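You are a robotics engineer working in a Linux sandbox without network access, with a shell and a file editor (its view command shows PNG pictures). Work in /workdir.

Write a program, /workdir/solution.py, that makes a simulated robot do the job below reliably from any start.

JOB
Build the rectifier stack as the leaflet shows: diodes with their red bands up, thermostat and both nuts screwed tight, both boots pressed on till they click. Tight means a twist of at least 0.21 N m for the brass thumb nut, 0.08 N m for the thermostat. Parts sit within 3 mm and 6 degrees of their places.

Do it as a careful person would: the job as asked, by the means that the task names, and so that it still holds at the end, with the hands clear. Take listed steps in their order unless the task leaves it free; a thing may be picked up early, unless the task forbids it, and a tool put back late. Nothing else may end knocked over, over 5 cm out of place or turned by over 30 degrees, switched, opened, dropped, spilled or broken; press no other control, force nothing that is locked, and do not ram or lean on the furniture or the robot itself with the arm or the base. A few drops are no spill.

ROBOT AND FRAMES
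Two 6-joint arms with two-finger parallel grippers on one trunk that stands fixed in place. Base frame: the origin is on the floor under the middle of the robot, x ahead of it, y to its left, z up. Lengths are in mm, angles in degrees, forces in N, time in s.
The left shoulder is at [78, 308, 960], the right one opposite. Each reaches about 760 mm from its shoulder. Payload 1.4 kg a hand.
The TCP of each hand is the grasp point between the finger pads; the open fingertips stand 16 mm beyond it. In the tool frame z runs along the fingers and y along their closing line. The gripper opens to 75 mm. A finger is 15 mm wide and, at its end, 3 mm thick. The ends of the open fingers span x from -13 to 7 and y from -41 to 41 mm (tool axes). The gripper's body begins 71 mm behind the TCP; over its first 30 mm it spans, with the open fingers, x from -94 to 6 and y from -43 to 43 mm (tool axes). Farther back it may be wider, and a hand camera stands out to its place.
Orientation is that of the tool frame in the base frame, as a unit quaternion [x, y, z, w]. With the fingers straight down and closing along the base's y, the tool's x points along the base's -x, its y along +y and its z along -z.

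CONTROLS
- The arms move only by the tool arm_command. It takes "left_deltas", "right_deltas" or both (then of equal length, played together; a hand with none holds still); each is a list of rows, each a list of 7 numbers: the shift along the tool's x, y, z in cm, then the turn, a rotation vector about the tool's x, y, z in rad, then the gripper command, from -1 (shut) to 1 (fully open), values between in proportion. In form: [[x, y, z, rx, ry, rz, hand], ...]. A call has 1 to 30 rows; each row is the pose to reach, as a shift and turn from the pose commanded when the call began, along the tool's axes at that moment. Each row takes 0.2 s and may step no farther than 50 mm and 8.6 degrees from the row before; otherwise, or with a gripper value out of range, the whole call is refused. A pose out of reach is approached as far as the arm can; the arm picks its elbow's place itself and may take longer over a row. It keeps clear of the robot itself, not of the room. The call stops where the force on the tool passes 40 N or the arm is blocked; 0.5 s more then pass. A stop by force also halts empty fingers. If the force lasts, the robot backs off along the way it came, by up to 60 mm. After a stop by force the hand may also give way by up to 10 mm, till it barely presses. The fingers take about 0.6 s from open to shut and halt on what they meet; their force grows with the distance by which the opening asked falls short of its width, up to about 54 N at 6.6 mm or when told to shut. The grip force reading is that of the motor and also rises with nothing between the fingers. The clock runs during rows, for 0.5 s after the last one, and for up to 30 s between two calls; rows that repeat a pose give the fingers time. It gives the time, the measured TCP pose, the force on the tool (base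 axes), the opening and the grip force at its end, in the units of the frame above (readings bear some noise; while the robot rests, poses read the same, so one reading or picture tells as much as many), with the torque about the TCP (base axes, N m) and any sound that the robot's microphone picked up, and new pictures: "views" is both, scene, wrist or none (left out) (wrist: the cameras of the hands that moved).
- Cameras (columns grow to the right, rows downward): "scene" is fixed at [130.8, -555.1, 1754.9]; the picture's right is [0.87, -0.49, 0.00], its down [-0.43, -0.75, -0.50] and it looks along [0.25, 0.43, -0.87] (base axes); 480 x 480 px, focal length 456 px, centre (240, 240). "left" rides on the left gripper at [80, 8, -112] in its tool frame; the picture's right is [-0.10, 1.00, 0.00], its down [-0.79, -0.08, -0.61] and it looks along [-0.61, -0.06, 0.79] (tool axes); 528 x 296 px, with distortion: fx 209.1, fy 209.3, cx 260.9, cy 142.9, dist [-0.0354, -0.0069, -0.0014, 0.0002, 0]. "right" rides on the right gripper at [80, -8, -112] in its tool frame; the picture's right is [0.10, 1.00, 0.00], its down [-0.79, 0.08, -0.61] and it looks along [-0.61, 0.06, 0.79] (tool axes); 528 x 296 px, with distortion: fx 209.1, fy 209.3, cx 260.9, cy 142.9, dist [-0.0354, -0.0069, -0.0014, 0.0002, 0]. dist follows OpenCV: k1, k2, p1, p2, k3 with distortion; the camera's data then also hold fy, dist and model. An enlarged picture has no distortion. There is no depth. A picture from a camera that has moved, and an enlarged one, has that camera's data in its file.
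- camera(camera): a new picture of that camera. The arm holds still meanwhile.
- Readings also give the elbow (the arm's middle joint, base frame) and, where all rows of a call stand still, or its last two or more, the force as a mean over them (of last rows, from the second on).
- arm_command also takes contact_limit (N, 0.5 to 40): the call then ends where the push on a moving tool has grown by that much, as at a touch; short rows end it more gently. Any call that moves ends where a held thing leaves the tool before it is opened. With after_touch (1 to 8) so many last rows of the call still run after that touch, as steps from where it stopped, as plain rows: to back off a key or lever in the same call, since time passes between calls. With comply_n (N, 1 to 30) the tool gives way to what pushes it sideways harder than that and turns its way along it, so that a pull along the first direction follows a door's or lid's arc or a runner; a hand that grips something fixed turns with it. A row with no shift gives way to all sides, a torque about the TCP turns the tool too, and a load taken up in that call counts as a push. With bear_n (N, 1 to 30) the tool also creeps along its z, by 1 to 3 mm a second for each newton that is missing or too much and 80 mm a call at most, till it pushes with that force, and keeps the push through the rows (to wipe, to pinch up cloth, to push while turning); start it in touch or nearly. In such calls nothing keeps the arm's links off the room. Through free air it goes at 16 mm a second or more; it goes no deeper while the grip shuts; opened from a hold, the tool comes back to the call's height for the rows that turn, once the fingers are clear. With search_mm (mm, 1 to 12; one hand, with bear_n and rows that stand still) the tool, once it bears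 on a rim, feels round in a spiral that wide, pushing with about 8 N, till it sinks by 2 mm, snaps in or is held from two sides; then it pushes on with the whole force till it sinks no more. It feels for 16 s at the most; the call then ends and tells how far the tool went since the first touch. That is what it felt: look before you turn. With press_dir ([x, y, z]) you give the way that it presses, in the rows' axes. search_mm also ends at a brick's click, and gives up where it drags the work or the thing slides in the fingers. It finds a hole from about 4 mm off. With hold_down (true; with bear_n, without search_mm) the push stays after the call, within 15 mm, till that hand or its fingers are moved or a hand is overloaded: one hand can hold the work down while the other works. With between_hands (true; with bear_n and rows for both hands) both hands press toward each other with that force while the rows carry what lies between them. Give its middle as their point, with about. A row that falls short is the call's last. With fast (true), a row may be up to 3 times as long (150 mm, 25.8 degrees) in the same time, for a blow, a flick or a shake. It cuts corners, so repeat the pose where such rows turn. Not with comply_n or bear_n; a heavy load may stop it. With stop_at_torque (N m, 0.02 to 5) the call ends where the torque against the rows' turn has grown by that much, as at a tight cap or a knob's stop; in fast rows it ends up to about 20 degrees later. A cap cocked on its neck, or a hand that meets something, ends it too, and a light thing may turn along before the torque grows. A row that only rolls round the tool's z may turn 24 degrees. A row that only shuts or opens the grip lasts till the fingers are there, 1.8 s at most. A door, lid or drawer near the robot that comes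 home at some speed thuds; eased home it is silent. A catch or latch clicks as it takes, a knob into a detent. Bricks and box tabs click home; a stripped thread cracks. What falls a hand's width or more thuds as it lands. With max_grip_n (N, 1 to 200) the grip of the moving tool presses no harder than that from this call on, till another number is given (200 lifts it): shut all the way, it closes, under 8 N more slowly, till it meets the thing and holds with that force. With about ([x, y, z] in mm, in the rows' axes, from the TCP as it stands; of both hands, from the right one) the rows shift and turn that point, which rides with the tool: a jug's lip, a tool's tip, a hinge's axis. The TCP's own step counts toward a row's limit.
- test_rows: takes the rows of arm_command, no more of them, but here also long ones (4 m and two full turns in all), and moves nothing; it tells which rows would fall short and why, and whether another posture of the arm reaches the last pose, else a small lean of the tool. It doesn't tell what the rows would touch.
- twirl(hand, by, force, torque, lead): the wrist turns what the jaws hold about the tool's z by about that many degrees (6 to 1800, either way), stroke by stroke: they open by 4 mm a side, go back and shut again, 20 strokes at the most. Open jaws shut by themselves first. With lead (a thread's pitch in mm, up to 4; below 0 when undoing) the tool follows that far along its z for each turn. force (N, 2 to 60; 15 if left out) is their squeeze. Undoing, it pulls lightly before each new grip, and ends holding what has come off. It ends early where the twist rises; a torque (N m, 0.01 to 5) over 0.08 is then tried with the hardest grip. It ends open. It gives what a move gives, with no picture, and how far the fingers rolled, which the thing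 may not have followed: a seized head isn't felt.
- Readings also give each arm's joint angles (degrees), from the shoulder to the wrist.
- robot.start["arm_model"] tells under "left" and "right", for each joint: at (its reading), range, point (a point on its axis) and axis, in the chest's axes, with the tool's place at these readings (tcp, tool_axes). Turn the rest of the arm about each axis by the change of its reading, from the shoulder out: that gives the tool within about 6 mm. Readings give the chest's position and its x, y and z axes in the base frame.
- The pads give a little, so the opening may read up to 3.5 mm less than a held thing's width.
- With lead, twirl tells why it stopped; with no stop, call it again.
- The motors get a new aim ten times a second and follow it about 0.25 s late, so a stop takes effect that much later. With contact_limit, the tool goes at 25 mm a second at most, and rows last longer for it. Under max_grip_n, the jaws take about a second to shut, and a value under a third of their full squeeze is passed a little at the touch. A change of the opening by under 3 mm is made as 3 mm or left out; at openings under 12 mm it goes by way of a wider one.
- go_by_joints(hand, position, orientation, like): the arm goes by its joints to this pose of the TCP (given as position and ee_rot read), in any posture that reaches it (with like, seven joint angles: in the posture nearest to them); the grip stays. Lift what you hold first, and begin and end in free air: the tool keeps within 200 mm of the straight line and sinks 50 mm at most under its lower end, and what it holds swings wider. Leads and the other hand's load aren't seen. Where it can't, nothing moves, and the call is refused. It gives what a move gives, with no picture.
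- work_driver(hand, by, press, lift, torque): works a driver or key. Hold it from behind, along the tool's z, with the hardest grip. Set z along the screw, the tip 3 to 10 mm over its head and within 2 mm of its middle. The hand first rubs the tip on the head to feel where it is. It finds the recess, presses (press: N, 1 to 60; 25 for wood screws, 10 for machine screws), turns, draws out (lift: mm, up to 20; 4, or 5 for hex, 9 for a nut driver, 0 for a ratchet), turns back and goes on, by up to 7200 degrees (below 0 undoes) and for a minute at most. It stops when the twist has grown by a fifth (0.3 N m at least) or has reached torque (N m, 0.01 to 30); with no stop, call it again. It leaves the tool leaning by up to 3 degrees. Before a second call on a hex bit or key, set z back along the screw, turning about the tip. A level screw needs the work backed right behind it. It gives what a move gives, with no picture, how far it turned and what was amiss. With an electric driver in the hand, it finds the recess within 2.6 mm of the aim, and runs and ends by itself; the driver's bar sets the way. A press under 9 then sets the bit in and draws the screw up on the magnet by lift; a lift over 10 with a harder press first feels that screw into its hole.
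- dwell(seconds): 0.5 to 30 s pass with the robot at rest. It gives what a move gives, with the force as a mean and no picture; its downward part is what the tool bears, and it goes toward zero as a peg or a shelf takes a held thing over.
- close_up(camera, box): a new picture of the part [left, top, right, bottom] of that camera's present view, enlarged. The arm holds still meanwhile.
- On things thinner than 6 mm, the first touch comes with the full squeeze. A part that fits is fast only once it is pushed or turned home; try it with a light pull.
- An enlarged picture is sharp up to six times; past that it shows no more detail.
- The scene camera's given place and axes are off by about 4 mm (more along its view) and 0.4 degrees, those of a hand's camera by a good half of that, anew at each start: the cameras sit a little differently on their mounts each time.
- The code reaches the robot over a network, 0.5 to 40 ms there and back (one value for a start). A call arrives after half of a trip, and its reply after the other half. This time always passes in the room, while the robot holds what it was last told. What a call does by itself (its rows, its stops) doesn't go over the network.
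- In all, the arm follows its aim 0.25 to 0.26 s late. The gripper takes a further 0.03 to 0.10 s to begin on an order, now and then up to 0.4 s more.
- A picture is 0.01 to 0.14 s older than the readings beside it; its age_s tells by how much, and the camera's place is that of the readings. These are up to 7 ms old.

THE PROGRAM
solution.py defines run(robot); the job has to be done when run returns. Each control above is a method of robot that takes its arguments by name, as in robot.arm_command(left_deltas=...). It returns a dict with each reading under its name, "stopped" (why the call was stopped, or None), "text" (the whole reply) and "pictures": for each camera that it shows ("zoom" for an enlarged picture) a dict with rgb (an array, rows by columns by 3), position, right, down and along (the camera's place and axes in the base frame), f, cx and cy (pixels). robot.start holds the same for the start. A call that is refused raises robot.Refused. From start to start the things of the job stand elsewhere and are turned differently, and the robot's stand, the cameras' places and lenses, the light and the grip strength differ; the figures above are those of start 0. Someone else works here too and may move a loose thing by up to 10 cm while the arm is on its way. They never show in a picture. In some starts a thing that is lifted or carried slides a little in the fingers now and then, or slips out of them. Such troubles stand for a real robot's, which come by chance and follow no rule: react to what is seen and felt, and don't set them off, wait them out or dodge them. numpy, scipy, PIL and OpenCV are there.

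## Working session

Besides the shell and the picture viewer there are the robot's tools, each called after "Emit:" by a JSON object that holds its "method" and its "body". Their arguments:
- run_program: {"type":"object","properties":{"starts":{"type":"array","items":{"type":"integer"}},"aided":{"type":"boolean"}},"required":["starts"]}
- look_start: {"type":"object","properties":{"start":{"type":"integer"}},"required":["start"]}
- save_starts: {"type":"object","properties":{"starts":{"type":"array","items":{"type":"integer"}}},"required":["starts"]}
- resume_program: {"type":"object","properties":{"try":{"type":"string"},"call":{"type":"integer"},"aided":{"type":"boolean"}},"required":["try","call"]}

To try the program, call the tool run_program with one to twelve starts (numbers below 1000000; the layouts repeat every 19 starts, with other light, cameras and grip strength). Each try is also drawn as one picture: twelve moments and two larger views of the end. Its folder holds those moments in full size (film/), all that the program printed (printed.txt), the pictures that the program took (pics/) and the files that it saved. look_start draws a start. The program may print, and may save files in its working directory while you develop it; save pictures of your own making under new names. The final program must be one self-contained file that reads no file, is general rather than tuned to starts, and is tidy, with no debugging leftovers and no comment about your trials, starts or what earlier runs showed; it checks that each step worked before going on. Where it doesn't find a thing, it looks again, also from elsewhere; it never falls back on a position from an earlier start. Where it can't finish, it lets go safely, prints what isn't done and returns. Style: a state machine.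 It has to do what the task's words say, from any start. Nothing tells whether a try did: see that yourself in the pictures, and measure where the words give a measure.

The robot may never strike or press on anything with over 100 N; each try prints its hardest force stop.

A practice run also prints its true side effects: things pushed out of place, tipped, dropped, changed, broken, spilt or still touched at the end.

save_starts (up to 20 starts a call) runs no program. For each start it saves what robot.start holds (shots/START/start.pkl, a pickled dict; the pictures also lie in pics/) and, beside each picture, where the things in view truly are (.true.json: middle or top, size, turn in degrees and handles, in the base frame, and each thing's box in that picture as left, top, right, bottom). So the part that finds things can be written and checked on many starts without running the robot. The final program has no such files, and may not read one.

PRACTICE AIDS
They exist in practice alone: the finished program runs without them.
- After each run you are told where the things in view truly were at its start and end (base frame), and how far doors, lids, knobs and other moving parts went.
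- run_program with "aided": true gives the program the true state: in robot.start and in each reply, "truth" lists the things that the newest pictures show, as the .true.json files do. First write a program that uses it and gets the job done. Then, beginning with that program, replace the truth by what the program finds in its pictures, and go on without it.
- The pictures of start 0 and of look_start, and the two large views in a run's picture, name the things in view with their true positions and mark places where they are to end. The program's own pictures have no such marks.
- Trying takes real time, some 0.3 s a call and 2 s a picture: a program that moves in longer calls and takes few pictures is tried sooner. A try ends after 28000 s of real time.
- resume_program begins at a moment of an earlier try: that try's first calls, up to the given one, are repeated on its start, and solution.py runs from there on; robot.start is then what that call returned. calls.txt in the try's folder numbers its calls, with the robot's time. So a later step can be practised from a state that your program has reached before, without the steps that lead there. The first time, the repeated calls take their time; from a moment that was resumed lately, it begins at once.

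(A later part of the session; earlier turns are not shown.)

```bash
cd /workdir/dev; wc -l job.py; sed -n 1,420p job.py
```

```text
827 job.py

# --------------------------------------------------------- the state machine

MATES = {DIODE: LOCATOR, BLUE_BOOT: LOWER_BAR, RED_BOOT: UPPER_BAR}
SLEEVE_TOP = PLATE_Z + 36
BASE_CORNERS = np.r_[grid((-120, 120), (-70, 70), 0), grid((-120, 120), (-70, 70), PLATE_Z), grid((-STUD_X, STUD_X), (0,), STUD_TOP)]
STUD_GRIP = round_grip(4, (PLATE_Z + 27, 8))
LOOSE_RISE = {THERMOSTAT: 3, NUT: 9, BLUE_BOOT: 4, RED_BOOT: 4}
GENTLE_N = 7
SCREW_GRIP_N = {THERMOSTAT: 40, NUT: 200}
TIGHT_NM = {THERMOSTAT: 0.16, NUT: 0.31}
NUT_PITCH, NUT_TRAVEL = 1.25, 7.8


class State(Enum):
    FIND_BASE = auto()
    CALIBRATE = auto()
    SURVEY = auto()
    SITE_BASE = auto()
    TOW = auto()
    CHOOSE_PART = auto()
    PLAN = auto()
    INSPECT = auto()
    SEARCH = auto()
    RAKE = auto()
    GRASP = auto()
    DRAG = auto()
    CARRY = auto()
    SET_DOWN = auto()
    ALIGN = auto()
    INSERT = auto()
    LOWER = auto()
    VERIFY = auto()
    SCREW = auto()
    PRESS = auto()
    RECOVER = auto()
    FINISH = auto()
    DONE = auto()


def turned(T, centre, degrees):
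    return twist(T, np.r_[0, 0, 0, 0, 0, np.radians(degrees)], centre)


def ledges(kind, place):
    """The heights above its place at which a part can be caught on its way down."""
    return [entry_rise(kind, place)] + ([SLEEVE_TOP - place[2, 3]] if kind.radius is None else [])


def rise_of(kind, T, goal):
    """How far above its goal a part is: a long one at its higher end."""
    return apply(inv(goal) @ T, grid((0,) if kind.radius else (-STUD_X, STUD_X), (0,), 0))[:, 2].max()


class Job:
    """The state machine: each state is the method of its name, which gives the next state."""

    def __init__(self, robot):
        self.robot = robot
        self.arms = [Arm(robot, hand) for hand in SIDE]
        self.scene = Scene()
        self.rng = np.random.default_rng(1)
        self.steps = list(STEPS)
        self.tries = Counter()
        self.views, self.sweeps = [], 0
        self.sited, self.pull, self.tow_way = False, None, []
        self.part = self.move = self.seated = self.trouble = None
        self.banned, self.ledges = [], []
        self.just_seen = self.fastened = self.base_lost = False
        self.rise = self.seems = 0.0

    def run(self, state=State.FIND_BASE):
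        while state is not State.DONE:
            state = self.step(state)

    def step(self, state):
        try:
            return getattr(self, state.name.lower())()
        except (Trouble, self.robot.Refused) as trouble:
            self.trouble = str(trouble)
            return State.DONE if state is State.FINISH else State.RECOVER

    def again(self, what, limit):
        """Count a try at something within the step at hand; False once there have been too many."""
        self.tries[what] += 1
        return self.tries[what] <= limit

    @property
    def arm(self):
        return self.move.arm

    @property
    def place(self):
        return self.steps[0][1]

    @property
    def goal(self):
        return self.scene.base.T @ self.place

    def approach_rise(self):
        """The height above its place to which the part is carried: more for a long one, which may sag."""
        return entry_rise(self.part.kind, self.place) + (14 if self.part.kind.radius else 24)

    # ---- moving

    def travel(self, arm, tool):
        for other in self.arms:
            if other is not arm and apart(other.aim, polar_pose(other.hand, 72, 260, 1000))[0] > 30:
                self.park(other)
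        self.follow_route(arm, tool)

    def follow_route(self, arm, tool):
        arm.anchor()
        stopped = arm.run(self.scene.route(arm, tool, None if arm.hold is None else self.part))
        if stopped:
            raise Trouble(stopped)
        arm.anchor()
        arm.settle()

    def park(self, arm):
        tool = polar_pose(arm.hand, 72, 260, 1000)
        if arm.tool[2, 3] < 930 and self.scene.things:
            self.follow_route(arm, tool)
        else:
            arm.swing(tool)
        arm.adrift = True

    def let_go(self, arm, opening, height=HOVER):
        arm.grip(opening)
        arm.hold = None
        arm.rise(height)
        arm.anchor()

    # ---- looking

    def sweep(self):
        """Views of the whole table, each time from somewhat other places."""
        views, by = [], (0, 11, -7)[self.sweeps % 3]
        self.sweeps += 1
        for arm in self.arms:
            self.park(arm)
        for arm in self.arms:
            arm.opening = 0
            for tool in ([polar_pose(arm.hand, a + by, 250, 1000) for a in (50, 20, -10, -40)]
                         + [polar_pose(arm.hand, a + by, 425, 960, 7) for a in (-44, -22, 0, 22, 44)]):
                arm.swing(tool)
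                views.append(arm.picture(grow=4))
            self.park(arm)
        return views

    def look_at(self, arm, part):
        """Fit a part near where it is taken to lie; True if it shows there."""
        view, others, kind = arm.picture(part.corners, margin=16), self.scene.others(part), part.kind
        fit = Fit(part.T, -1)
        for shift, reach in ((3, 30), (9, 70)):
            tilt = 5 if part.lying else 0.7 * shift if kind is WASHER else 1
            sigma = (shift, shift, 1.5, tilt, tilt, 10) if kind.radius else (shift, shift, 0.7 * shift, 2, 2, 0.6 * shift)
            wider = max((locate_part([view], kind, turned(part.T, part.middle, a), sigma, part.middle, others, reach, bred=2)
                         for a in ((0, 30, -30, 180) if part.lying else (0,))), key=lambda f: f.merit)
            fit = wider if wider.merit > fit.merit + 0.06 else fit
            if fit.merit > 0.65:
                break
        doubtful = fit.merit < (0.48 if kind.tints else 0.65)
        if fit.merit < 0.3 or doubtful and fit.merit * colour_score([view], part.look, settled(kind, fit.T), others) < 0.42 ** 2:
            return False
        part.T, self.seems = rested(kind, fit.T, view.eye)
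        return True

    def find(self, views, kinds, low, high):
        """Add to the scene the missing parts of these kinds that show between two corners, on the table or on the stack."""
        scene = self.scene
        corners = scene.base.corners[:, :2]
        areas = [(low, high, TABLE_Z)]
        if self.sited and (low < corners.max(0)).all() and (corners.min(0) < high).all():
            areas += [(corners.min(0), corners.max(0), floor) for floor in scene.floors()]
        lenience = Counter({self.steps[0][0]: 0.05 * max(self.tries['survey'] - 1, 0)})
        wanted = {kind: kind.count - len(scene.of(kind)) for kind in kinds}
        scene.things += find_things(views, wanted, scene.things, areas, scene.on_mat, lenience)
        scene.add_washer_rest()

    def look_in_hand(self, view):
        """Fit the held part in the tool's frame; True if it shows between the fingers."""
        arm, kind = self.arm, self.part.kind
        seen = copy.copy(view)
        seen.T = inv(arm.model.fingers)
        fit = Fit(arm.hold)
        for sigma, enough in (((1.5, 1, 1.5, 2, 3, 2), 0.78), ((4, 1.5, 4, 3, 8, 2), 0.55), ((7, 2, 7, 10, 16, 3), 0)):
            wider = locate_part([seen], kind, arm.hold, sigma, np.array([0, 0, 10.0]), reach=14, tries=2, bred=3)
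            fit = wider if wider.merit > fit.merit + 0.06 else fit
            if fit.merit > enough:
                break
        if fit.merit > 0.3:
            arm.hold = fit.T
        self.part.T = view.T @ arm.model.fingers @ arm.hold
        return fit.merit > 0.3

    def look_at_base(self, views, focus):
        """The base's pose as these views show it, most exact at a point of it. The scene's base follows."""
        scene, base, shape = self.scene, self.scene.base, Shape().add(BASE.shape)
        hiding = any(arm.hold is not None for arm in self.arms) and self.part.kind.radius is None
        bars = [thing for thing in scene.of(LOWER_BAR) + scene.of(UPPER_BAR) if thing.built and hiding]
        for bar in bars:
            shape.add(bar.kind.shape, *bar.place[:3, 3])
        pivot = apply(base.T, focus)
        fit = locate(views, shape, base.T, (2.5, 2.5, 2, 0.4, 0.4, 0.8), pivot, scene.others(base, *bars), 10)
        if fit.merit < 0.7:
            wider = locate(views, shape, base.T, (6, 6, 2, 0.4, 0.4, 2), pivot, scene.others(base, *bars), 24, (0, -2, 2), bred=3)
            fit = wider if wider.merit > fit.merit + 0.04 else fit
        if fit.merit < 0.5:
            loose = [(thing.kind.shape, thing.T) for thing in scene.loose]
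            wide = locate(views, shape, base.T, (30, 30, 2, 0.4, 0.4, 10), pivot, loose, 90, (0, -4, 4, -9, 9, -15, 15))
            fit = wide if wide.merit > fit.merit and wide.count > 70 else fit
        self.base_lost = fit.merit < 0.3
        if self.base_lost:
            raise Trouble('the lower heat sink is not where it was')
        self.scene.move_base(levelled(fit.T, focus))
        return fit.T

    def look_at_place(self, arm, points):
        """A close view of some points at the place in work, and the pose that this place has in it."""
        scene, place = self.scene, self.place
        wide, close = arm.picture(), arm.picture(points, margin=8)
        focus = apply(inv(scene.base.T), points.mean(0))
        frame = self.look_at_base([wide, close], focus)
        if self.part.kind in MATES:
            mate = scene.of(MATES[self.part.kind])[0]
            fit = refine([close, wide], mate.kind.shape, frame @ mate.place, (0.8, 0.8, 0.5, 0.3, 0.3, 0.4), apply(frame, focus),
                         scene.others(mate))
            frame = fit.T @ inv(mate.place) if fit.share > 0.4 else frame
        return close, frame @ place

    # ---- states: getting to know the table

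    def find_base(self):
        self.views = self.sweep()
        T = find_base(self.views)
        if T is None:
            return State.FIND_BASE if self.again('find base', 2) else self.give_up('the lower heat sink was not found')
        self.scene.things = [Thing(BASE, T)]
        return State.CALIBRATE

    def calibrate(self):
        calibration = Calibration({arm.hand: arm.model for arm in self.arms}, self.scene.base.T)
        for arm in self.arms:
            options, good = base_view_poses(arm, calibration.base, self.rng), 0
            for _ in range(min(len(options), 14)):
                tool, _ = options.pop(int(np.argmax([calibration.gain(arm.hand, T, noise) for T, noise in options])))
                arm.swing(tool)
                doubt, top = calibration.doubt(arm.hand, arm.read()), calibration.top()
                view = arm.picture(apply(calibration.base, BASE_CORNERS), margin=10 + 2 * doubt[:3].max(), grow=4)
                reach = np.clip(2.5 * min(doubt[:3].max(), 25) * view.f / np.linalg.norm(view.eye - top), 6, 80)
                fit = locate([view], BASE.shape, calibration.base, np.minimum(2 * doubt, np.repeat([40, 8], 3)), top,
                             reach=reach, turns=(0,) if doubt[5] < 1 else (-6, -3, 0, 3, 6))
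                self.views.append(view)
                if fit.share > 0.6:
                    calibration.add(arm.hand, view, fit)
                    good += 1
                if good == 9:
                    break
            if good < 4:
                self.park(arm)
                return State.FIND_BASE if self.again('find base', 2) else self.give_up('the cameras could not be calibrated')
            self.measure_fingers(arm)
            self.park(arm)
        self.scene.base.T = calibration.base
        for view in self.views:
            view.T, view.colours = view.arm.model.camera(view.read), {}
        for arm in self.arms:
            arm.balance = white_balance([view for view in self.views if view.arm is arm], calibration.base)
        return State.SURVEY

    def measure_fingers(self, arm):
        """Where the fingertips are in the camera's frame."""
        arm.swing(polar_pose(arm.hand, 0, 300, 940, -10))
        shapes = {}
        for opening in (70, 20):
            gap = arm.grip(opening)
            view = arm.picture(apply(arm.tool, [(6, -45, 16), (6, 45, 16), (6, 0, -15)]))
            view.T, view.blocked[:] = arm.model.mount, False
            shapes[view] = finger_shape(gap)
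        fit = locate(list(shapes), shapes, np.eye(4), (3, 3, 3, 0.2, 0.2, 0.2), np.array([6, 0, 10.0]), reach=24)
        if fit.share > 0.35:
            arm.model.fingers = inv(arm.model.mount) @ fit.T @ pose(None, (-0.9, 0, 2.3))

    def survey(self):
        scene = self.scene
        views, self.views = self.views or self.sweep(), []
        earlier = scene.loose
        scene.things = [thing for thing in scene.things if thing not in earlier]
        if self.sweeps > 1:
            try:
                self.look_at_base(best_views(views, apply(scene.base.T, BASE_CORNERS), (), 3), (0, 0, PLATE_Z))
            except Trouble:
                T = find_base(views)
                if T is None:
                    raise
                scene.move_base(T)
        self.base_lost = False
        scene.outline_mat(views)
        self.find(views, LOOSE_KINDS, MAP_LOW, MAP_HIGH)
        for thing in earlier:
            if len(scene.of(thing.kind)) < thing.kind.count and all(apart(thing.T, other.T)[0] > 20 for other in scene.of(thing.kind)):
                scene.things.append(thing)
        scene.map_mat(views)
        self.part = None
        return State.SITE_BASE

    # ---- states: bringing the base within easy reach

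    def site_base(self):
        if not self.sited and self.again('site', 12):
            self.pull, self.tow_way, in_the_way = plan_tow(self.scene, self.arms)
            if in_the_way:
                self.part, self.banned = in_the_way[0], []
                return State.PLAN
            if self.pull:
                return State.TOW
        if not self.sited:
            self.sited, self.tow_way = True, []
            self.tries.clear()
        return State.CHOOSE_PART

    def tow(self):
        scene, (side, shift), self.part = self.scene, self.pull, None
        stud = np.array([side * STUD_X, 0, 0])
        tools = shifted((spins(NUT)[:, None] @ STUD_GRIP.poses).reshape(-1, 4, 4), apply(scene.base.T, stud))
        after = copy.copy(scene)
        after.things = [thing for thing in scene.things if thing.kind is not BASE] + [Thing(BASE, towed(scene.base.T, side, shift)[-1])]
        costs = [scene.hand_cost(arm, tools, STUD_GRIP.opening, [], 50) + after.hand_cost(arm, shifted(tools, shift), STUD_GRIP.opening, [], 50)
                 for arm in self.arms]
        k, g = np.unravel_index(np.argmin(costs), np.shape(costs))
        if not np.isfinite(costs[k][g]):
            self.tries['site'] = 99
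            return State.SITE_BASE
        arm, tool = self.arms[k], tools[g]
        arm.opening = STUD_GRIP.opening
        self.travel(arm, shifted(tool, 50 * UP))
        before = apply(scene.base.T, stud)
        error = apply(self.look_at_base([arm.picture()], stud + STUD_TOP * UP), stud) - before
        if np.linalg.norm(error) > 15:
            return State.SURVEY
        tool = shifted(tool, error)
        if arm.line(tool, 10):
            raise Trouble('the hand met something on its way to a stud')
        if abs(arm.grip(0, max_grip_n=30) - STUD_GRIP.width) < 3:
            arm.line(shifted(tool, shift + 6 * unit(shift)), 8)
            arm.line(shifted(arm.aim, -4 * unit(shift)), 4)
            scene.move_base(towed(scene.base.T, side, (arm.tool[:3, 3] - tool[:3, 3]) * (1, 1, 0))[-1])
        self.let_go(arm, STUD_GRIP.opening, 50)
        self.travel(arm, self.overview(arm, apply(scene.base.T, [0, 0, 0])))
        self.look_at_base([arm.picture()], stud + PLATE_Z * UP)
        return State.SITE_BASE

    def overview(self, arm, point):
        """A high tool pose from which the camera sees the table round a point."""
        away = (point - arm_base(arm.hand))[:2]
        azimuth = np.degrees(np.arctan2(away[1], away[0])) * arm.side
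        return polar_pose(arm.hand, np.clip(azimuth, -55, 70), np.clip(np.linalg.norm(away) - 20, 240, 450), 930, 0)

    # ---- states: fetching a part

    def choose_part(self):
        if not self.steps:
            return State.FINISH
        kind = self.steps[0][0]
        for thing in self.scene.of(kind):
            if thing.built and thing.place is self.place:
                self.part, self.fastened, self.rise = thing, False, 0.0
                return State.SCREW
        options = sorted((thing for thing in self.scene.of(kind) if not thing.built), key=lambda thing: apart(thing.T, self.goal)[0])
        if not options:
            return State.SURVEY if self.again('survey', 4) else self.give_up('no %s was found' % kind.name)
        self.part, self.banned = options[self.tries['no way'] % len(options)], []
        return State.SEARCH if self.part.on_rib and not self.scene.rests_under(self.part) and self.again('rest', 1) else State.PLAN

    def plan(self):
        scene, part = self.scene, self.part
        if not self.again('plan', 24 if self.sited else 40):
            return self.give_up('the %s could not be brought to its place' % part.kind.name)
        if self.sited:
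            carrying = partial(plan_move, goal=self.goal, lift=self.approach_rise(), banned=self.banned, stir=max(self.tries['plan'] - 5, 0))
        else:
            carrying = partial(plan_move, goal=None, keep_clear=[Thing(BASE, T) for T in self.tow_way], banned=self.banned)
        planners = [carrying, plan_pinch, plan_rake]
        first = min(len(self.banned) // 2, 2) if min(reaches(part.middle)) > 600 else 0
        for planner, elbow in product(planners[first:] + planners[:first], (EASY_ELBOW, STRETCHED_ELBOW)):
            for arm in self.arms:
                arm.model.least_elbow = elbow
            move = planner(scene, self.arms, part)
            if move:
                self.move = move
                return State.INSPECT
        if not self.sited:
            self.tries['site'] = 99
            return State.SITE_BASE
        if not self.again('no way', 3):
            return self.give_up('no grasp was found for the %s' % part.kind.name)
        others = [thing for thing in scene.of(part.kind) if not thing.built]
        return State.CHOOSE_PART if self.tries['no way'] % len(others) else State.SURVEY

    def inspect(self):
        """Go over the part, and set the grasp by a close look."""
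        arm, move, part = self.arm, self.move, self.part
        arm.opening = move.grip.opening
        hover, then = arm.over(move.tool, HOVER), State.RAKE if move.purpose == 'rake' else State.GRASP
        blind = DECK.hides((hover @ arm.model.mount)[:3, 3], part.corners).any()
        seen, self.just_seen = self.just_seen and (blind or max(np.divide(apart(arm.tool, hover), (40, 20))) < 1), False
        if not seen:
            arm.opening = FULL_GAP if blind else arm.opening
            self.travel(arm, plan_look(self.scene, arm, part) if blind else hover)
            before = Thing(part.kind, part.T)
            if not self.look_at(arm, part):
                self.banned.append(move.tool)
                return State.SEARCH
            if part.kind.radius and not (part.lying and move.grip.carries):
                tool = shifted(move.tool, part.middle - before.middle)
            else:
                tool = part.T @ inv(before.T) @ move.tool
            distance, angle = apart(tool, move.tool)
            if distance > 12 or angle > 25 or np.isinf(self.scene.hand_cost(arm, tool[None], move.grip.opening, [part], 25)[0]):
```

```bash
cd /workdir/dev; sed -n 420,827p job.py
```

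```text
            if distance > 12 or angle > 25 or np.isinf(self.scene.hand_cost(arm, tool[None], move.grip.opening, [part], 25)[0]):
                self.just_seen = True
                return State.PLAN
            move.tool = tool
        if seen or blind:
            arm.opening = move.grip.opening
            self.travel(arm, arm.over(move.tool, HOVER))
        return then

    def search(self):
        """Look round the place where the part was last, from three sides."""
        arm, part, scene = self.arm, self.part, self.scene
        if not self.again('search', 14):
            return self.give_up('the %s could not be made out' % part.kind.name)
        views, middle = [arm.picture()], part.middle
        azimuth = np.degrees(np.arctan2(*(middle - arm_base(arm.hand))[1::-1])) * arm.side
        radius = reach(arm.hand, middle)
        arm.opening = 0
        for by in (-14, 14):
            self.travel(arm, polar_pose(arm.hand, np.clip(azimuth + by, -55, 70), np.clip(radius - 110, 240, 450), 930, 7))
            views.append(arm.picture(grow=4))
        scene.things.remove(part)
        known = list(scene.things)
        self.find(views, [part.kind], middle[:2] - 170, middle[:2] + 170)
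        found = [thing for thing in scene.of(part.kind) if thing not in known]
        if not found:
            self.part = None
            return State.SURVEY
        self.part = min(found, key=lambda thing: np.linalg.norm(thing.middle - middle))
        if np.linalg.norm(self.part.middle - middle) > 10:
            self.banned = []
        return State.PLAN if self.sited else State.SITE_BASE

    def rake(self):
        """Draw the part nearer under a fingertip, which the wrist bears down."""
        arm, part, tool = self.arm, self.part, shifted(self.move.tool, self.seems * UP)
        shift = (self.move.target[:3, 3] - part.T[:3, 3]) * (1, 1, 0)
        pressing = [arm.model.nodded(shifted(tool, share * shift), 6) for share in np.linspace(0, 1, 5)]
        if not arm.line(tool, 8) and not arm.line(pressing[0], 4):
            arm.run(arm.rows(pressing, 4))
            arm.line(shifted(tool, shift), 4)
            part.T = shifted(part.T, shift)
        self.let_go(arm, 0)
        self.banned = []
        return State.SEARCH

    def grasp(self):
        """Come down round the part, feeling for what it lies on where the fingertips go that low, and grip it."""
        arm, move, part, tool = self.arm, self.move, self.part, shifted(self.move.tool, self.seems * UP)
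        tips = apply(inv(part.T) @ move.tool, PAD_END)[:, 2].min()
        arm.lags, feel = [], abs(tips) < 1 and not part.lying
        for height, step in ((5, 10),) + (((-1.5, 4), (-4, 2.5)) if feel else ((0, 4),)):
            if height > -2:
                arm.note_lag()
            missed = arm.line(arm.toward(shifted(tool, height * UP)), step)
            over = arm.tool[2, 3] - tool[2, 3]
            missed = missed or apart(arm.tool, shifted(tool, np.clip(over, min(height, 0), max(height, 0)) * UP))[0] > 4 + max(height, 0) / 2
            if missed or height < 0 and over > height + 1.5:
                break
        firm = 30 if part.kind.radius else 200
        squeezes = (GENTLE_N,) + (firm,) * (move.purpose != 'drag') if part.kind.radius and (part.lying or move.purpose == 'drag') else (firm,)
        if missed or not all(self.fits_grip(arm.grip(0, max_grip_n=squeeze)) for squeeze in squeezes):
            self.banned.append(move.tool)
            self.let_go(arm, move.grip.opening)
            return State.PLAN if len(self.banned) % 2 else State.SEARCH
        arm.hold = shifted(inv(move.tool) @ part.T, -apply(inv(tool), arm.tool[:3, 3]) * (1, 0, 1))
        if move.purpose == 'drag':
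            return State.DRAG
        if arm.rise(30, 8) or not self.fits_grip(arm.gap):
            raise Trouble('the %s did not come up' % part.kind.name)
        return State.CARRY

    def fits_grip(self, gap):
        return -5 < gap - self.move.grip.width < 3.5 + self.move.grip.play

    def drag(self):
        arm, move, part = self.arm, self.move, self.part
        shift = (move.target[:3, 3] - part.T[:3, 3]) * (1, 1, 0)
        start = arm.tool
        arm.line(shifted(arm.aim, shift + (start[2, 3] - arm.aim[2, 3] + 0.5) * UP), 6)
        part.T = shifted(part.T, (arm.tool[:3, 3] - start[:3, 3]) * (1, 1, 0))
        self.let_go(arm, move.grip.opening)
        self.banned = []
        return State.SEARCH

    def carry(self):
        arm, move, part = self.arm, self.move, self.part
        self.look_in_hand(arm.picture(Thing(part.kind, arm.tool @ arm.hold).corners, margin=10))
        if move.purpose != 'build':
            return State.SET_DOWN
        self.ledges, self.fastened = ledges(part.kind, self.place), False
        tool, cost = self.best_spin(self.goal, self.approach_rise())
        if np.isinf(cost):
            move.target = None
            return State.SET_DOWN
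        self.travel(arm, shifted(tool, self.approach_rise() * UP))
        arm.lags = []
        arm.note_lag()
        self.tries['tap'] = 0
        return State.ALIGN

    def best_spin(self, target, lift, near=None):
        """Of the tool poses that have the held part at a target, the best or the nearest to another, and its cost."""
        arm, part = self.arm, self.part
        turns = pose(rot(np.radians(np.arange(360))[:, None] * UP)) if near is not None and part.kind.radius else spins(part.kind)
        tools = target @ turns @ inv(arm.hold)
        if near is not None:
            tools = min(tools, key=lambda T: apart(T, near)[1])[None]
        opening, balls = self.move.grip.opening, hand_balls(arm.hand, self.move.grip.opening)
        sinks = Thing(part.kind, target).corners[:, 2].min() - (apply_all(tools, balls[:, :3])[..., 2] - balls[:, 3]).min(1)
        costs = self.scene.hand_cost(arm, shifted(tools, np.outer(np.maximum(sinks, 0) + 1.5, UP)), opening, [part], lift, 20)
        return tools[costs.argmin()], costs.min()

    def release_height(self, tool):
        """How far above a tool pose the fingers keep off what is below them."""
        balls = hand_balls(self.arm.hand, self.move.grip.width + 4)
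        heights = np.arange(0, 16, 0.5)
        pts = apply(tool, balls[:, :3]) + heights[:, None, None] * UP
        return heights[np.argmax(self.scene.clearance(pts, balls[:, 3], [self.part]).min(1) > -0.3)]

    def set_down(self):
        """Put the held part on the table: where the move has it go, else at any free place."""
        arm, move, part = self.arm, self.move, self.part
        tool, cost = (None, np.inf) if move.target is None else self.best_spin(move.target, 30)
        if np.isinf(cost):
            poses, prices = relay_poses(self.scene, part, [Thing(BASE, T) for T in self.tow_way])
            options = [(*self.best_spin(T, 30), price + np.linalg.norm(T[:2, 3] - (400, arm.tool[1, 3])) / 100)
                       for T, price in zip(poses, prices)]
            tool, cost, _ = min(options, key=lambda option: option[1] + option[2], default=(None, np.inf, 0))
        if np.isinf(cost):
            raise Trouble('there is no room to put down the %s' % part.kind.name)
        target = tool @ arm.hold
        self.travel(arm, shifted(tool, 30 * UP))
        self.look_in_hand(arm.picture(Thing(part.kind, arm.tool @ arm.hold).corners, margin=10))
        tool = self.best_spin(target, 30, tool)[0]
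        tool = shifted(tool, self.release_height(tool) * UP)
        arm.lags = []
        for height, step in ((5, 10), (-0.7, 2.5)):
            arm.note_lag()
            if arm.line(arm.toward(shifted(tool, height * UP)), step):
                break
        part.T = settled(part.kind, target)
        self.let_go(arm, move.grip.opening)
        self.banned = []
        if self.base_lost:
            return State.SURVEY
        if not self.look_at(arm, part):
            return State.SEARCH
        return State.PLAN if self.sited else State.SITE_BASE

    # ---- states: building it in

    def align(self):
        """Look at the held part and at what it goes on, and work out where the hand has it in its place."""
        arm, part, ledge = self.arm, self.part, self.ledges[0]
        if not self.fits_grip(arm.gap):
            raise Trouble('the %s slipped out' % part.kind.name)
        part.T = arm.tool @ arm.hold
        entry = self.goal[:3, 3] + np.outer((ledge, max(ledge - 25, 0)), UP)
        view, goal = self.look_at_place(arm, np.r_[part.corners, entry])
        self.look_in_hand(view)
        self.seated = self.best_spin(goal, ledge, arm.tool)[0]
        distance, angle = apart(arm.tool, shifted(self.seated, self.height() * UP))
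        if (distance > 6 or angle > 4) and self.again('align', 8):
            self.hover(ledge + 9)
            return State.ALIGN
        return State.INSERT

    def height(self):
        """How far the hand is above where it has the part in its place."""
        return self.arm.tool[2, 3] - self.seated[2, 3]

    def posed(self, height, aside=(0, 0), roll=0.0, yaw=0.0):
        """The tool pose with the held part at a height above its place: beside it, rolled about its length, turned."""
        hold = self.arm.hold
        return self.seated @ hold @ pose(rot_z(np.radians(yaw)) @ rot_x(-np.radians(roll)), (*aside, height)) @ inv(hold)

    def sink(self, tool, step):
        stopped = self.arm.line(self.arm.toward(tool), step)
        if stopped:
            raise Trouble(stopped)

    def hover(self, *place):
        """Take the held part to a pose in free air."""
        tool = self.posed(*place)
        self.sink(tool, 6)
        distance, angle = apart(self.arm.tool, tool)
        if distance > 9 or angle > 4:
            raise Trouble('the %s is caught' % self.part.kind.name)
        self.arm.note_lag()

    def wiggle(self, ledge):
        """Work a long part over the sleeves: rolled, so that they meet the low sides of its holes first."""
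        arm, k = self.arm, np.arange(60)
        way = max((1, -1), key=lambda way: min(arm.model.slack(self.posed(ledge + 4, roll=11 * way), arm.gap), 15))
        self.hover(ledge + 4, (0, 2.5 * way), 11 * way)
        sway = ramp(k, 59, 50)[:, None] * np.c_[3.5 * np.sin(0.487 * k), way * (5 * np.cos(0.785 * k) - 2), np.sin(0.338 * k)]
        heights, rolls = ledge + np.interp(k, (0, 44, 59), (1.8, -2.6, -7)), 11 * way * ramp(k, 56, 40)
        stopped = arm.run([arm.model.command(arm.toward(self.posed(height, (x, y), roll, yaw)))
                           for height, roll, (x, y, yaw) in zip(heights, rolls, sway)])
        if stopped:
            raise Trouble(stopped)

    def insert(self):
        """Try the part on the next ledge, each time a little elsewhere, till it goes past."""
        arm, part, ledge = self.arm, self.part, self.ledges[0]
        depths = (5, 9) if part.kind in (COLLAR, WASHER) else (5,)
        sight = unit(SIGHT @ arm.hold[:3, :3] * (1, 1, 0))
        for _ in range(3 if part.kind.radius else 1):
            if not self.again('tap', 15 if part.kind.radius else 8):
                raise Trouble('the %s does not go on' % part.kind.name)
            count = max(self.tries['tap'] - 2, 0) * bool(part.kind.radius)
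            aside = np.sqrt(count) * (0.65 * np.cos(2.4 * count) * sight + 0.4 * np.sin(2.4 * count) * np.cross(UP, sight))[:2]
            if part.kind.radius is None and len(self.ledges) == 1:
                self.wiggle(ledge)
            else:
                self.hover(ledge + 3, aside)
                for depth in depths:
                    self.sink(self.posed(ledge - depth, aside), 2)
                    if self.height() > ledge - depth + 2.5:
                        break
            height = self.height()
            if part.kind.radius is None and height < ledge - 2:
                goal = self.seated @ arm.hold
                self.look_in_hand(arm.picture(Thing(part.kind, arm.tool @ arm.hold).corners, margin=8))
                height = rise_of(part.kind, part.T, goal)
            if height < ledge - depths[-1] + 2.5:
                self.ledges.pop(0)
                self.seated, self.tries['tap'] = self.posed(0, aside), 0
                if not self.ledges:
                    return State.LOWER
                break
        self.hover(self.ledges[0] + 7)
        return State.ALIGN

    def lower(self):
        """Take the part down till it rests or is held up, and let go of it."""
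        arm, part = self.arm, self.part
        end = max(self.release_height(self.seated), LOOSE_RISE.get(part.kind, 0) - 0.5)
        start = self.height()
        for height in np.linspace(start, end, int(max(start - end, 0) / 9) + 2)[1:] if start > end else ():
            self.sink(self.posed(height), 4)
            if self.height() > height + 3:
                break
        entry = entry_rise(part.kind, self.place)
        if part.kind.radius and self.height() > max(entry - 10, end + 5) and self.again('held up', 3):
            self.ledges = [entry]
            self.hover(entry + 7)
            return State.ALIGN
        part.T, part.turned, self.rise = self.goal, 0.0, LOOSE_RISE.get(part.kind, 0)
        self.let_go(arm, self.move.grip.width + 9, max(entry - self.height(), 30))
        return State.VERIFY

    def look_at_seat(self, arm):
        """Fit the part at its place; gives the fit, and how far above and beside the place it is."""
        part, loose = self.part, self.rise
        view, goal = self.look_at_place(arm, np.r_[part.corners, part.corners + 10 * UP])
        others = self.scene.others(part)
        fit = locate_part([view], part.kind, shifted(goal, loose * UP), (0.6, 0.6, 2, 1, 1, 0.4), None, others, 10, bred=2)
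        if fit.merit < 0.6:
            rises = (0, 6) + tuple(ledges(part.kind, self.place))
            wide = max((locate_part([view], part.kind, shifted(goal, rise * UP), (1.5, 1.5, 5, 5, 5, 1), None, others, 30, bred=2)
                        for rise in rises), key=lambda f: f.merit)
            fit = wide if wide.merit > fit.merit + 0.1 else fit
        return fit, rise_of(part.kind, fit.T, goal), np.linalg.norm((fit.T - goal)[:2, 3])

    def verify(self):
        """See how the part sits at its place, and choose what it still needs."""
        arm, part = self.arm, self.part
        if not self.again('verify', 12):
            return self.give_up('the %s does not sit right' % part.kind.name)
        part.T, part.place, part.built = self.goal, self.place, False
        look = fit, rise, aside = self.look_at_seat(arm)
        if fit.merit < 0.45 or rise > self.rise + 3 or aside > 3.5:
            arm.opening = FULL_GAP
            self.travel(arm, plan_look(self.scene, arm, part))
            fit, rise, aside = max(self.look_at_seat(arm), look, key=lambda look: look[0].merit * min(look[0].count, 60))
        if fit.merit < 0.3:
            return State.SEARCH
        if rise > LOOSE_RISE.get(part.kind, 0) + 3 or aside > 3.5:
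            part.T, self.banned = settled(part.kind, fit.T), []
            return State.PLAN
        if self.fastened and rise > 3.5:
            self.fastened, part.turned = False, max(NUT_TRAVEL - rise, 0) * 360 / NUT_PITCH
        part.built, self.rise = True, rise
        if part.kind in LOOSE_RISE and not self.fastened:
            return State.SCREW if part.kind in TIGHT_NM else State.PRESS
        self.steps.pop(0)
        self.tries.clear()
        self.part = None
        for arm in self.arms:
            arm.shunned = []
        return State.CHOOSE_PART

    def approach(self, arm, tool, grip):
        """Bring an empty hand over a pose at the part in its place; gives that pose as a fresh look has it."""
        if arm is None:
            raise Trouble('no hand gets at the %s' % self.part.kind.name)
        self.move, arm.opening = Move(arm, grip, tool, None, 'fasten', 0), grip.opening
        before = self.goal
        self.travel(arm, shifted(tool, HOVER * UP))
        return shifted(tool, self.look_at_place(arm, self.part.corners)[1][:3, 3] - before[:3, 3])

    def screw(self):
        """Turn the part stroke by stroke till it holds the twist asked for.

        The first nut is only run down at first: tightened alone, it would tilt the stack.
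        """
        part, kind = self.part, self.part.kind
        grip, tight = GRIPS[kind][0], TIGHT_NM[kind]
        arm, planned, half = plan_strokes(self.scene, self.arms, part, self.goal, grip.opening)
        centre = self.goal[:3, 3]
        tool = self.approach(arm, planned, grip)
        centre = centre + tool[:3, 3] - planned[:3, 3]

        def turn(first, last, step):
            angles = np.linspace(first, last, int(abs(last - first) / step) + 2)
            return [arm.model.command(shifted(turned(tool, centre, a), (1 + a / half / 2) * UP)) for a in angles]

        def angle():
            return np.degrees(rotvec(arm.aim[:3, :3] @ tool[:3, :3].T)[2])

        if arm.line(shifted(tool, UP), 8):
            raise Trouble('the hand met something on its way to the %s' % kind.name)
        for_now, stops = any(place is self.place for _, place in self.steps[1:]), 0
        limit = (NUT_TRAVEL - 0.6) * 360 / NUT_PITCH if for_now else part.turned + 3600
        while part.turned < limit - 10 and stops < 40:
            back = [arm.commanded] + turn(angle(), half, 20)
            arm.play(back + back[-1:] * 4, [grip.width + 9] * (len(back) + 2) + [0, 0], fast=True, max_grip_n=SCREW_GRIP_N[kind])
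            if not self.fits_grip(arm.gap):
                raise Trouble('the fingers missed the %s' % kind.name)
            end = max(half - (limit - part.turned), -half)
            stopped = arm.run(turn(half, end, 8)[1:], stop_at_torque=tight * min(0.7 + 0.08 * stops, 1.1))
            if stopped:
                arm.run(turn(angle(), angle() - 14, 4)[1:])
            part.turned += half - angle()
            stops += bool(stopped) or abs(arm.torque[2]) > tight
            if stops > 1 and abs(arm.torque[2]) > tight:
                break
        else:
            if not for_now:
                raise Trouble('the %s does not get tight' % kind.name)
        self.fastened, self.rise = True, 0.0
        self.let_go(arm, grip.width + 9, 30)
        return State.VERIFY

    def press(self):
        """Push the part down with the shut fingertips till it clicks."""
        arm, tool = plan_press(self.scene, self.arms, self.part)
        tool = self.approach(arm, tool, FINGERTIP)
        for height in np.arange(3, -14, -2.5):
            stopped = arm.line(shifted(tool, height * UP), 8 if height == 3 else 2.5)
            self.fastened |= arm.heard('snap')
            if stopped or self.fastened or arm.tool[2, 3] - arm.aim[2, 3] > 9:
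                break
        self.rise *= not self.fastened
        self.let_go(arm, 0, 45)
        return State.VERIFY

    # ---- states: trouble, and the end

    def give_up(self, reason):
        self.trouble = reason
        return State.FINISH

    def recover(self):
        """Get the hands free and clear, then find out where the part in work is."""
        if not self.again('recover', 8):
            return State.FINISH
        part = self.part
        if self.move:
            self.arm.shunned.append(self.arm.tool)
        for arm in self.arms:
            arm.model.least_elbow = EASY_ELBOW
            if arm.hold is not None:
                part.T = arm.tool @ arm.hold
                if self.fits_grip(arm.gap):
                    arm.line(shifted(arm.tool, 30 * UP), 6)
                    if self.move.purpose == 'build' and not self.base_lost and self.again('anew', 1):
                        return State.CARRY
                    self.move.target, self.move.purpose = None, 'relay'
                    return State.SET_DOWN
                arm.hold = None
            if arm.tool[2, 3] < 900:
                self.let_go(arm, self.move.grip.opening if part and self.move else arm.gap + 10, 45)
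        if part is None or self.move is None or self.base_lost:
            return State.SURVEY
        at_place = part.kind is self.steps[0][0] and np.linalg.norm(part.T[:2, 3] - self.goal[:2, 3]) < 12
        return State.VERIFY if at_place else State.SEARCH

    def finish(self):
        if self.steps:
            print('Stopped: %s.' % self.trouble)
            print('Not done: ' + ', '.join(dict.fromkeys(kind.name for kind, _ in self.steps)))
        else:
            print('The rectifier stack is built.')
        if self.move and self.arm.hold is not None:
            self.move.target = None
            self.step(State.SET_DOWN)
        for arm in self.arms:
            if arm.hold is not None:
                self.let_go(arm, FULL_GAP)
            self.park(arm)
        return State.DONE


def run(robot):
    Job(robot).run()
```

```bash
cd /workdir/dev; cat find.py
```

```text
# ------------------------------------------------------------ finding parts

MAP_LOW, MAP_HIGH, MAP_CELL = np.array([140.0, -860.0]), np.array([900.0, 860.0]), 4.0


def colour_map(view, colour):
    """How well each pixel has the named colour, from 0 to 1."""
    if colour not in view.colours:
        h, s, v = cv2.split(cv2.cvtColor(view.smooth * view.arm.balance / 255, cv2.COLOR_RGB2HSV))

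        def hue(middle, half, fade=5):
            return ramp(np.abs((h - middle + 180) % 360 - 180), half + fade, half)

        def white():
            size = int(view.f / 12) | 1
            low = v * (1 - s)
            return ramp(s, 0.34, 0.22) * ramp(cv2.morphologyEx(low, cv2.MORPH_TOPHAT, np.ones((size, size))), 0.07, 0.25)

        match = {
            'green': lambda: hue(140, 25, 20) * ramp(s, 0.1, 0.25),
            'red': lambda: hue(1, 11) * ramp(s, 0.2, 0.36),
            'copper': lambda: np.maximum(hue(26, 9) * ramp(s, 0.4, 0.55), hue(42, 22) * ramp(v, 0.88, 0.96)),
            'orange': lambda: hue(25, 10) * ramp(s, 0.55, 0.68),
            'brass': lambda: hue(50, 13) * ramp(s + ramp(v, 0.85, 1) * 0.25, 0.25, 0.4),
            'blue': lambda: hue(222, 15, 10) * ramp(s, 0.35, 0.48),
            'purple': lambda: hue(273, 18, 10) * ramp(s, 0.18, 0.32),
            'steel': lambda: np.maximum(hue(228, 25, 25) * ramp(s, 0.55, 0.42), ramp(s, 0.28, 0.16)) * ramp(v, 0.08, 0.15),
            'grey': lambda: ramp(s, 0.24, 0.14) * ramp(v, 0.25, 0.38),
            'pale': lambda: ramp(s, 0.36, 0.22) * ramp(v, 0.15, 0.28),
            'black': lambda: ramp(v, 0.42, 0.28) * ramp(v * s, 0.12, 0.07),
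            'mat': lambda: np.maximum(colour_map(view, 'green'), ramp(v, 0.62, 0.72) * ramp(s, 0.3, 0.2)),
            'bed': lambda: np.maximum(colour_map(view, 'green'), hue(24, 9) * ramp(s, 0.35, 0.5)),
            'white': white,
        }[colour]()
        view.colours[colour] = np.uint8(255 * match + 0.5)
    return view.colours[colour] * np.float32(1 / 255)


class Chart:
    """A map from above of the table, or of a floor higher up, made of some views."""

    def __init__(self, views, low, high, cell, others=(), floor=TABLE_Z):
        self.views, self.low, self.cell, self.floor = views, np.asarray(low, float), cell, floor
        self.size = tuple(int(n) for n in np.ceil((np.asarray(high) - self.low) / cell))
        self.layers = {}
        coarse = (self.size[0] // 3 + 1, self.size[1] // 3 + 1)
        xs, ys = ((np.arange(n) + 0.5) * full / n * cell for n, full in zip(coarse, self.size))
        pts = np.stack([*np.meshgrid(xs + low[0], ys + low[1]), np.full(coarse[::-1], floor + 12)], -1).reshape(-1, 3)
        self.weights = []
        for view in views:
            ray = pts - view.eye
            distance = np.linalg.norm(ray, axis=1)
            weight = (-ray[:, 2] / distance) ** 3 * (min(view.f, 400) / distance) ** 2
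            for shape, T in others:
                weight[shape.hides(apply(inv(T), view.eye), apply(inv(T), pts), 3.0)] = 0
            self.weights.append(cv2.resize(weight.reshape(coarse[::-1]).astype(np.float32), self.size))

    def warp(self, view, image, z):
        K = np.array([[view.f, 0, view.centre[0]], [0, view.f, view.centre[1]], [0, 0, 1]])
        H = K @ view.T[:3, :3].T @ np.c_[(self.cell, 0, 0), (0, self.cell, 0), np.r_[self.low, self.floor + z] - view.eye]
        front = H[2, 0] * np.arange(self.size[0]) + H[2, 1] * np.arange(self.size[1])[:, None] + H[2, 2] > 30
        return cv2.warpPerspective(image, H, self.size, flags=cv2.INTER_LINEAR | cv2.WARP_INVERSE_MAP) * front

    def layer(self, colour, z):
        """The share of the views that show the colour at that height; None gives their total weight."""
        key = (colour, 4 * round(z / 4))
        if key not in self.layers:
            total = np.zeros(self.size[::-1], np.float32)
            for view, weight in zip(self.views, self.weights):
                clear = (~view.blocked).astype(np.float32)
                total += weight * self.warp(view, clear * colour_map(view, colour) if colour else clear, key[1])
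            self.layers[key] = total if colour is None else total / (self.layer(None, z) + 1e-3)
        return self.layers[key]

    def share(self, colour, marks):
        """For each cell, the mean of the colour over the marks laid out from that cell."""
        pad = int(np.abs(marks[:, :2]).max() / self.cell) + 2
        total, padded = 0, {}
        for x, y, z in marks:
            if z not in padded:
                padded[z] = np.pad(self.layer(colour, z), pad)
            i, j = pad + round(y / self.cell), pad + round(x / self.cell)
            total = total + padded[z][i:i + self.size[1], j:j + self.size[0]]
        return total / len(marks)

    def candidates(self, look, count):
        """Where on the table the look matches best: (score, pose of the look's frame)."""
        best, best_turn = np.zeros(self.size[::-1], np.float32), np.zeros(self.size[::-1])
        for turn in np.arange(look.turns) * 2 * np.pi / look.turns:
            R = rot_z(turn).T
            score = look_score(look, lambda colour, marks: self.share(colour, marks @ R), self.floor)
            best_turn[score > best] = turn
            best = np.maximum(best, score)
        best = cv2.GaussianBlur(best, (0, 0), 0.8)
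        span = int(0.8 * np.linalg.norm(look.halo[:, :2], axis=1).min() / self.cell)
        tops = np.argwhere((best >= cv2.dilate(best, np.ones((2 * span + 1,) * 2))) & (best > 0.1))
        tops = tops[np.argsort(-best[tops[:, 0], tops[:, 1]])[:count]]
        return [(best[i, j], pose(rot_z(best_turn[i, j]), np.r_[self.low + self.cell * np.array([j, i]), self.floor]))
                for i, j in tops]


def look_score(look, share, floor):
    """A look's match from 0 to 1, given a measure of each colour over marks."""
    core = sum(np.sqrt(share(colour, marks) + 1e-4) for colour, marks in look.marks) / len(look.marks)
    ground = 0.5 + 0.5 * share(look.ground, look.halo) if floor < TABLE_Z + 25 else 0.9
    return core ** 2 * (1 - share(look.marks[0][0], look.halo)) * ground


class Thing:
    """One part and where it is taken to be."""

    def __init__(self, kind, T, quality=0.0):
        self.kind, self.T, self.quality = kind, T, quality
        self.built, self.place, self.turned = False, None, 0.0

    @property
    def lying(self):
        return self.T[2, 2] < 0.7

    @property
    def on_rib(self):
        return self.kind is WASHER and abs(self.T[2, 3] - TABLE_Z - REST_Z) < 5

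    @property
    def middle(self):
        return apply(self.T, [0, 0, self.kind.height / 2])

    @property
    def look(self):
        return min(self.kind.looks, key=lambda look: abs(look.rest[2, 2] - self.T[2, 2]))

    @property
    def corners(self):
        return apply(self.T, np.vstack(self.kind.shape.hulls()))

    def beside(self, pts):
        """How far points are from the part as seen from above."""
        if self.kind.radius:
            size = np.hypot(self.kind.radius, self.kind.height / 2) if self.lying else self.kind.radius
            return np.linalg.norm(pts[..., :2] - self.middle[:2], axis=-1) - size
        local = apply(inv(self.T), pts * (1, 1, 0) + self.T[2, 3] * UP)
        return self.kind.shape.distance(local * (1, 1, 0) + 2 * UP)

    def clearance(self, pts):
        """How far points are from the part and from the space under it."""
        local = apply(inv(self.T), pts)
        if self.kind.radius is None:
            local[..., 2] = np.maximum(local[..., 2], 2)
        return self.kind.shape.distance(local)


def settled(kind, T):
    """The same pose with a round part's spin taken out."""
    if kind.radius is None:
        return T
    axis = T[:3, 2]
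    x = np.array([1.0, 0, 0]) if abs(axis[2]) > 0.7 else -UP
    x = unit(x - axis * (x @ axis))
    return pose(np.c_[x, np.cross(axis, x), axis], T[:3, 3])


def rested(kind, T, eye):
    """A fitted pose put onto what the part lies on, and how far above that the camera has it.

    A picture tells least of a small part's distance, so a steep line of sight takes up most of the difference.
    """
    low = Thing(kind, T).corners[:, 2].min() - TABLE_Z
    rise = min((low - floor for floor in (0, PLATE_Z) + (REST_Z,) * (kind is WASHER)), key=abs)
    if low > 0 and (abs(rise) > 5 or kind.radius is None):
        return settled(kind, T), 0.0
    ray = unit(T[:3, 3] - eye)
    slide = -rise * ray[2] * ray * bool(kind.radius)
    return settled(kind, shifted(T, slide - (rise + slide[2]) * UP)), rise + slide[2]


def colour_score(views, look, T, others=()):
    """How well the views show the look's colours on a part at pose T."""
    frame = T @ inv(look.rest)

    def share(colour, marks):
        pts, values = apply(frame, marks), [0.4]
        for view in views:
            ok = view.shows(pts) & ~hidden(view.eye, pts, others)
            values += list(view.sample(view.project(pts)[0], colour_map(view, colour))[ok])
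        return np.average(values, weights=[0.5] + [1] * (len(values) - 1))

    return look_score(look, share, frame[2, 3])


def tint_weight(views, kind, others, T):
    """From a half to 1, as the views show the tints of a part at pose T."""
    if not kind.tints:
        return 1.0
    pts, values = apply(T, np.vstack([circle(0.7 * kind.radius, z * kind.height) for z in (0.3, 0.6, 0.9)])), [0.15]
    for view in views:
        px = view.project(pts)[0]
        tinted = np.max([view.sample(px, colour_map(view, colour)) for colour in kind.tints], 0)
        values += list(tinted[view.shows(pts) & ~hidden(view.eye, pts, others)])
    return 0.5 + 0.5 * ramp(np.mean(values), 0.03, 0.28)


def covered(view, shape, T):
    """The pixels that a shape's solids cover."""
    cover = np.zeros((view.height, view.width), np.uint8)
    for hull in shape.hulls():
        px, depth = view.project(apply(T, hull))
        if depth.min() > 15:
            cv2.fillConvexPoly(cover, cv2.convexHull(np.clip(16 * px, -1e5, 1e5).round().astype(np.int32)), 1, shift=4)
    return cover > 0


def locate_part(views, kind, guess, sigma, pivot=None, others=(), reach=25, **options):
    """Like locate, with the part's tints. One fin looks like the next, so the upper heat sink is also tried whole fins farther."""
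    fit = locate(views, kind.shape, guess, sigma, pivot, others, reach, trust=partial(tint_weight, views, kind, others), **options)
    if kind is not COOLER or fit.share < 0.3 or sigma[0] < 1:
        return fit

    def worth(f):
        black = sum((colour_map(view, 'black') - 0.5)[covered(view, kind.shape, f.T) & ~view.blocked].sum() for view in views)
        return (f.share - 0.4) * f.count + black / 5

    fits = [refine(views, kind.shape, fit.T @ pose(None, (k * FIN_PITCH, 0, 0)), (1, 1, 1, 1, 1, 1), fit.pivot, others, reaches=(2, 2))
            for k in range(-2, 3)]
    return max(fits, key=worth)


def best_views(views, pts, others, count):
    """The views that show the points largest and from above."""
    def worth(view):
        ray = pts.mean(0) - view.eye
        seen = (view.shows(pts) & ~hidden(view.eye, pts, others)).mean()
        return seen ** 2 * view.f / np.linalg.norm(ray) * np.sqrt(max(-unit(ray)[2], 0))

    ranked = sorted(((worth(view), k) for k, view in enumerate(views)), reverse=True)
    return [views[k] for w, k in ranked[:count] if w > 0.3 * ranked[0][0]]


def fit_thing(views, kind, look, frame, others, shift=5.0, turns=(0,)):
    """Fit a part that rests near `frame` in the look's way, from each of the turns about the vertical."""
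    pts = apply(frame, np.vstack([look.halo * (0.7, 0.7, 1)] + [marks for _, marks in look.marks]))
    views = best_views(views, pts, others, 4)
    if not views:
        return None
    pivot = apply(frame @ look.rest, [0, 0, kind.height / 2])
    spin = 15 if look.rest[2, 2] < 0.5 else 4
    sigma = [shift, shift, look.lift + 1, look.tilt, look.tilt, spin]
    reach = int(np.clip(1.6 * shift * views[0].f / np.linalg.norm(pivot - views[0].eye), 4, 60))
    fits = [locate_part(views, kind, frame @ pose(rot_z(np.radians(turn))) @ look.rest, sigma, pivot, others, reach, tries=2)
            for turn in turns]
    fit = max(fits, key=lambda f: f.merit)
    T = rested(kind, fit.T, views[0].eye)[0]
    return Thing(kind, T, np.sqrt(max(fit.merit, 0) * colour_score(views, look, T, others)))


def overlaps(thing, others):
    inner = thing.middle + np.r_[circle(0.5 * (thing.kind.radius or 20), 0, 4), [[0, 0, 0]]]
    return any((other.beside(inner) < 2).mean() > 0.5 for other in others
               if other.kind is not WASHER_REST and thing.middle[2] < max(other.middle[2] + other.kind.height / 2, TABLE_Z + 40))


def find_things(views, wanted, known, areas, on_mat, lenience):
    """Find the wanted parts ({kind: how many}) beside the known ones, in areas given by two corners and a floor."""
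    found = []
    tall = [(thing.kind.shape, thing.T) for thing in known if thing.kind is BASE or thing.built]
    for long_parts in (True, False):
        kinds = [kind for kind, count in wanted.items() if count and (kind.radius is None) == long_parts]
        options = []
        for low, high, floor in areas if kinds else ():
            chart = Chart(views, low, high, 4 if long_parts else 2.5, tall, floor)
            for kind, look in ((kind, look) for kind in kinds for look in kind.looks):
                frames = [frame for score, frame in chart.candidates(look, 20)
                          if score > 0.2 and on_mat(frame[:3, 3]) and not overlaps(Thing(kind, frame @ look.rest), known + found)]
                turns = (0, 60, 120, 180, 240, 300) if look.rest[2, 2] < 0.5 else (0,)
                things = [fit_thing(views, kind, look, frame, tall, turns=turns) for frame in frames[:wanted[kind] + (4 if kind is WASHER or lenience[kind] else 2)]]
                least = 0.42 if floor == TABLE_Z else 0.68 if kind in (BLUE_BOOT, RED_BOOT) else 0.52
                options += [thing for thing in things if thing and thing.quality > least - lenience[kind]]
        for thing in sorted(options, key=lambda thing: -thing.quality):
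            if sum(other.kind is thing.kind for other in found) < wanted[thing.kind] and not overlaps(thing, known + found):
                found.append(thing)
    return found


def levelled(T, point=(0, 0, PLATE_Z)):
    """The base's pose stood flat on the table, with one of its points kept in place as seen from above."""
    R = rot_z(np.arctan2(T[1, 0], T[0, 0]))
    return pose(R, np.r_[(apply(T, point) - R @ point)[:2], TABLE_Z])


def find_base(views, others=()):
    """The base's pose from views of the table, which may be some centimetres off; None if it doesn't show."""
    chart, best = Chart(views, MAP_LOW, MAP_HIGH, 6), (0.42, None)
    labels = (('blue', circle(8, PLATE_Z, 8, -88, -53)), ('red', circle(8, PLATE_Z, 8, 88, -53)))
    for _, frame in chart.candidates(BASE.looks[0], 3):
        for view in best_views(views, apply(frame, BASE.looks[0].halo), (), 3):
            for T in (frame, frame @ pose(rot_z(np.pi))):
                top = apply(T, [0, 0, PLATE_Z])
                reach = 40 * view.f / np.linalg.norm(top - view.eye)
                fit = locate([view], BASE.shape, T, (25, 25, 15, 4, 4, 6), top, others, reach, (-12, -6, 0, 6, 12))
                seen = np.mean([view.sample(view.project(apply(fit.T, pts))[0], colour_map(view, colour)).mean()
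                                for colour, pts in labels])
                best = max(best, (fit.merit * (0.6 + 0.4 * seen), fit.T), key=lambda entry: entry[0])
        if best[0] > 0.55:
            break
    return None if best[1] is None else levelled(best[1])


def white_balance(views, base):
    """The gains that make the base's bare top grey."""
    pts = apply(base, grid((-60, -20, 20, 60), (-25, 15, 55), PLATE_Z))
    colours = np.vstack([view.sample(view.project(pts)[0])[view.shows(pts)] for view in views])
    colours = colours[colours.max(1) < 240] + 1
    if len(colours) < 5:
        return np.ones(3, np.float32)
    return (1 / np.median(colours / colours.mean(1, keepdims=True), 0)).astype(np.float32)
```

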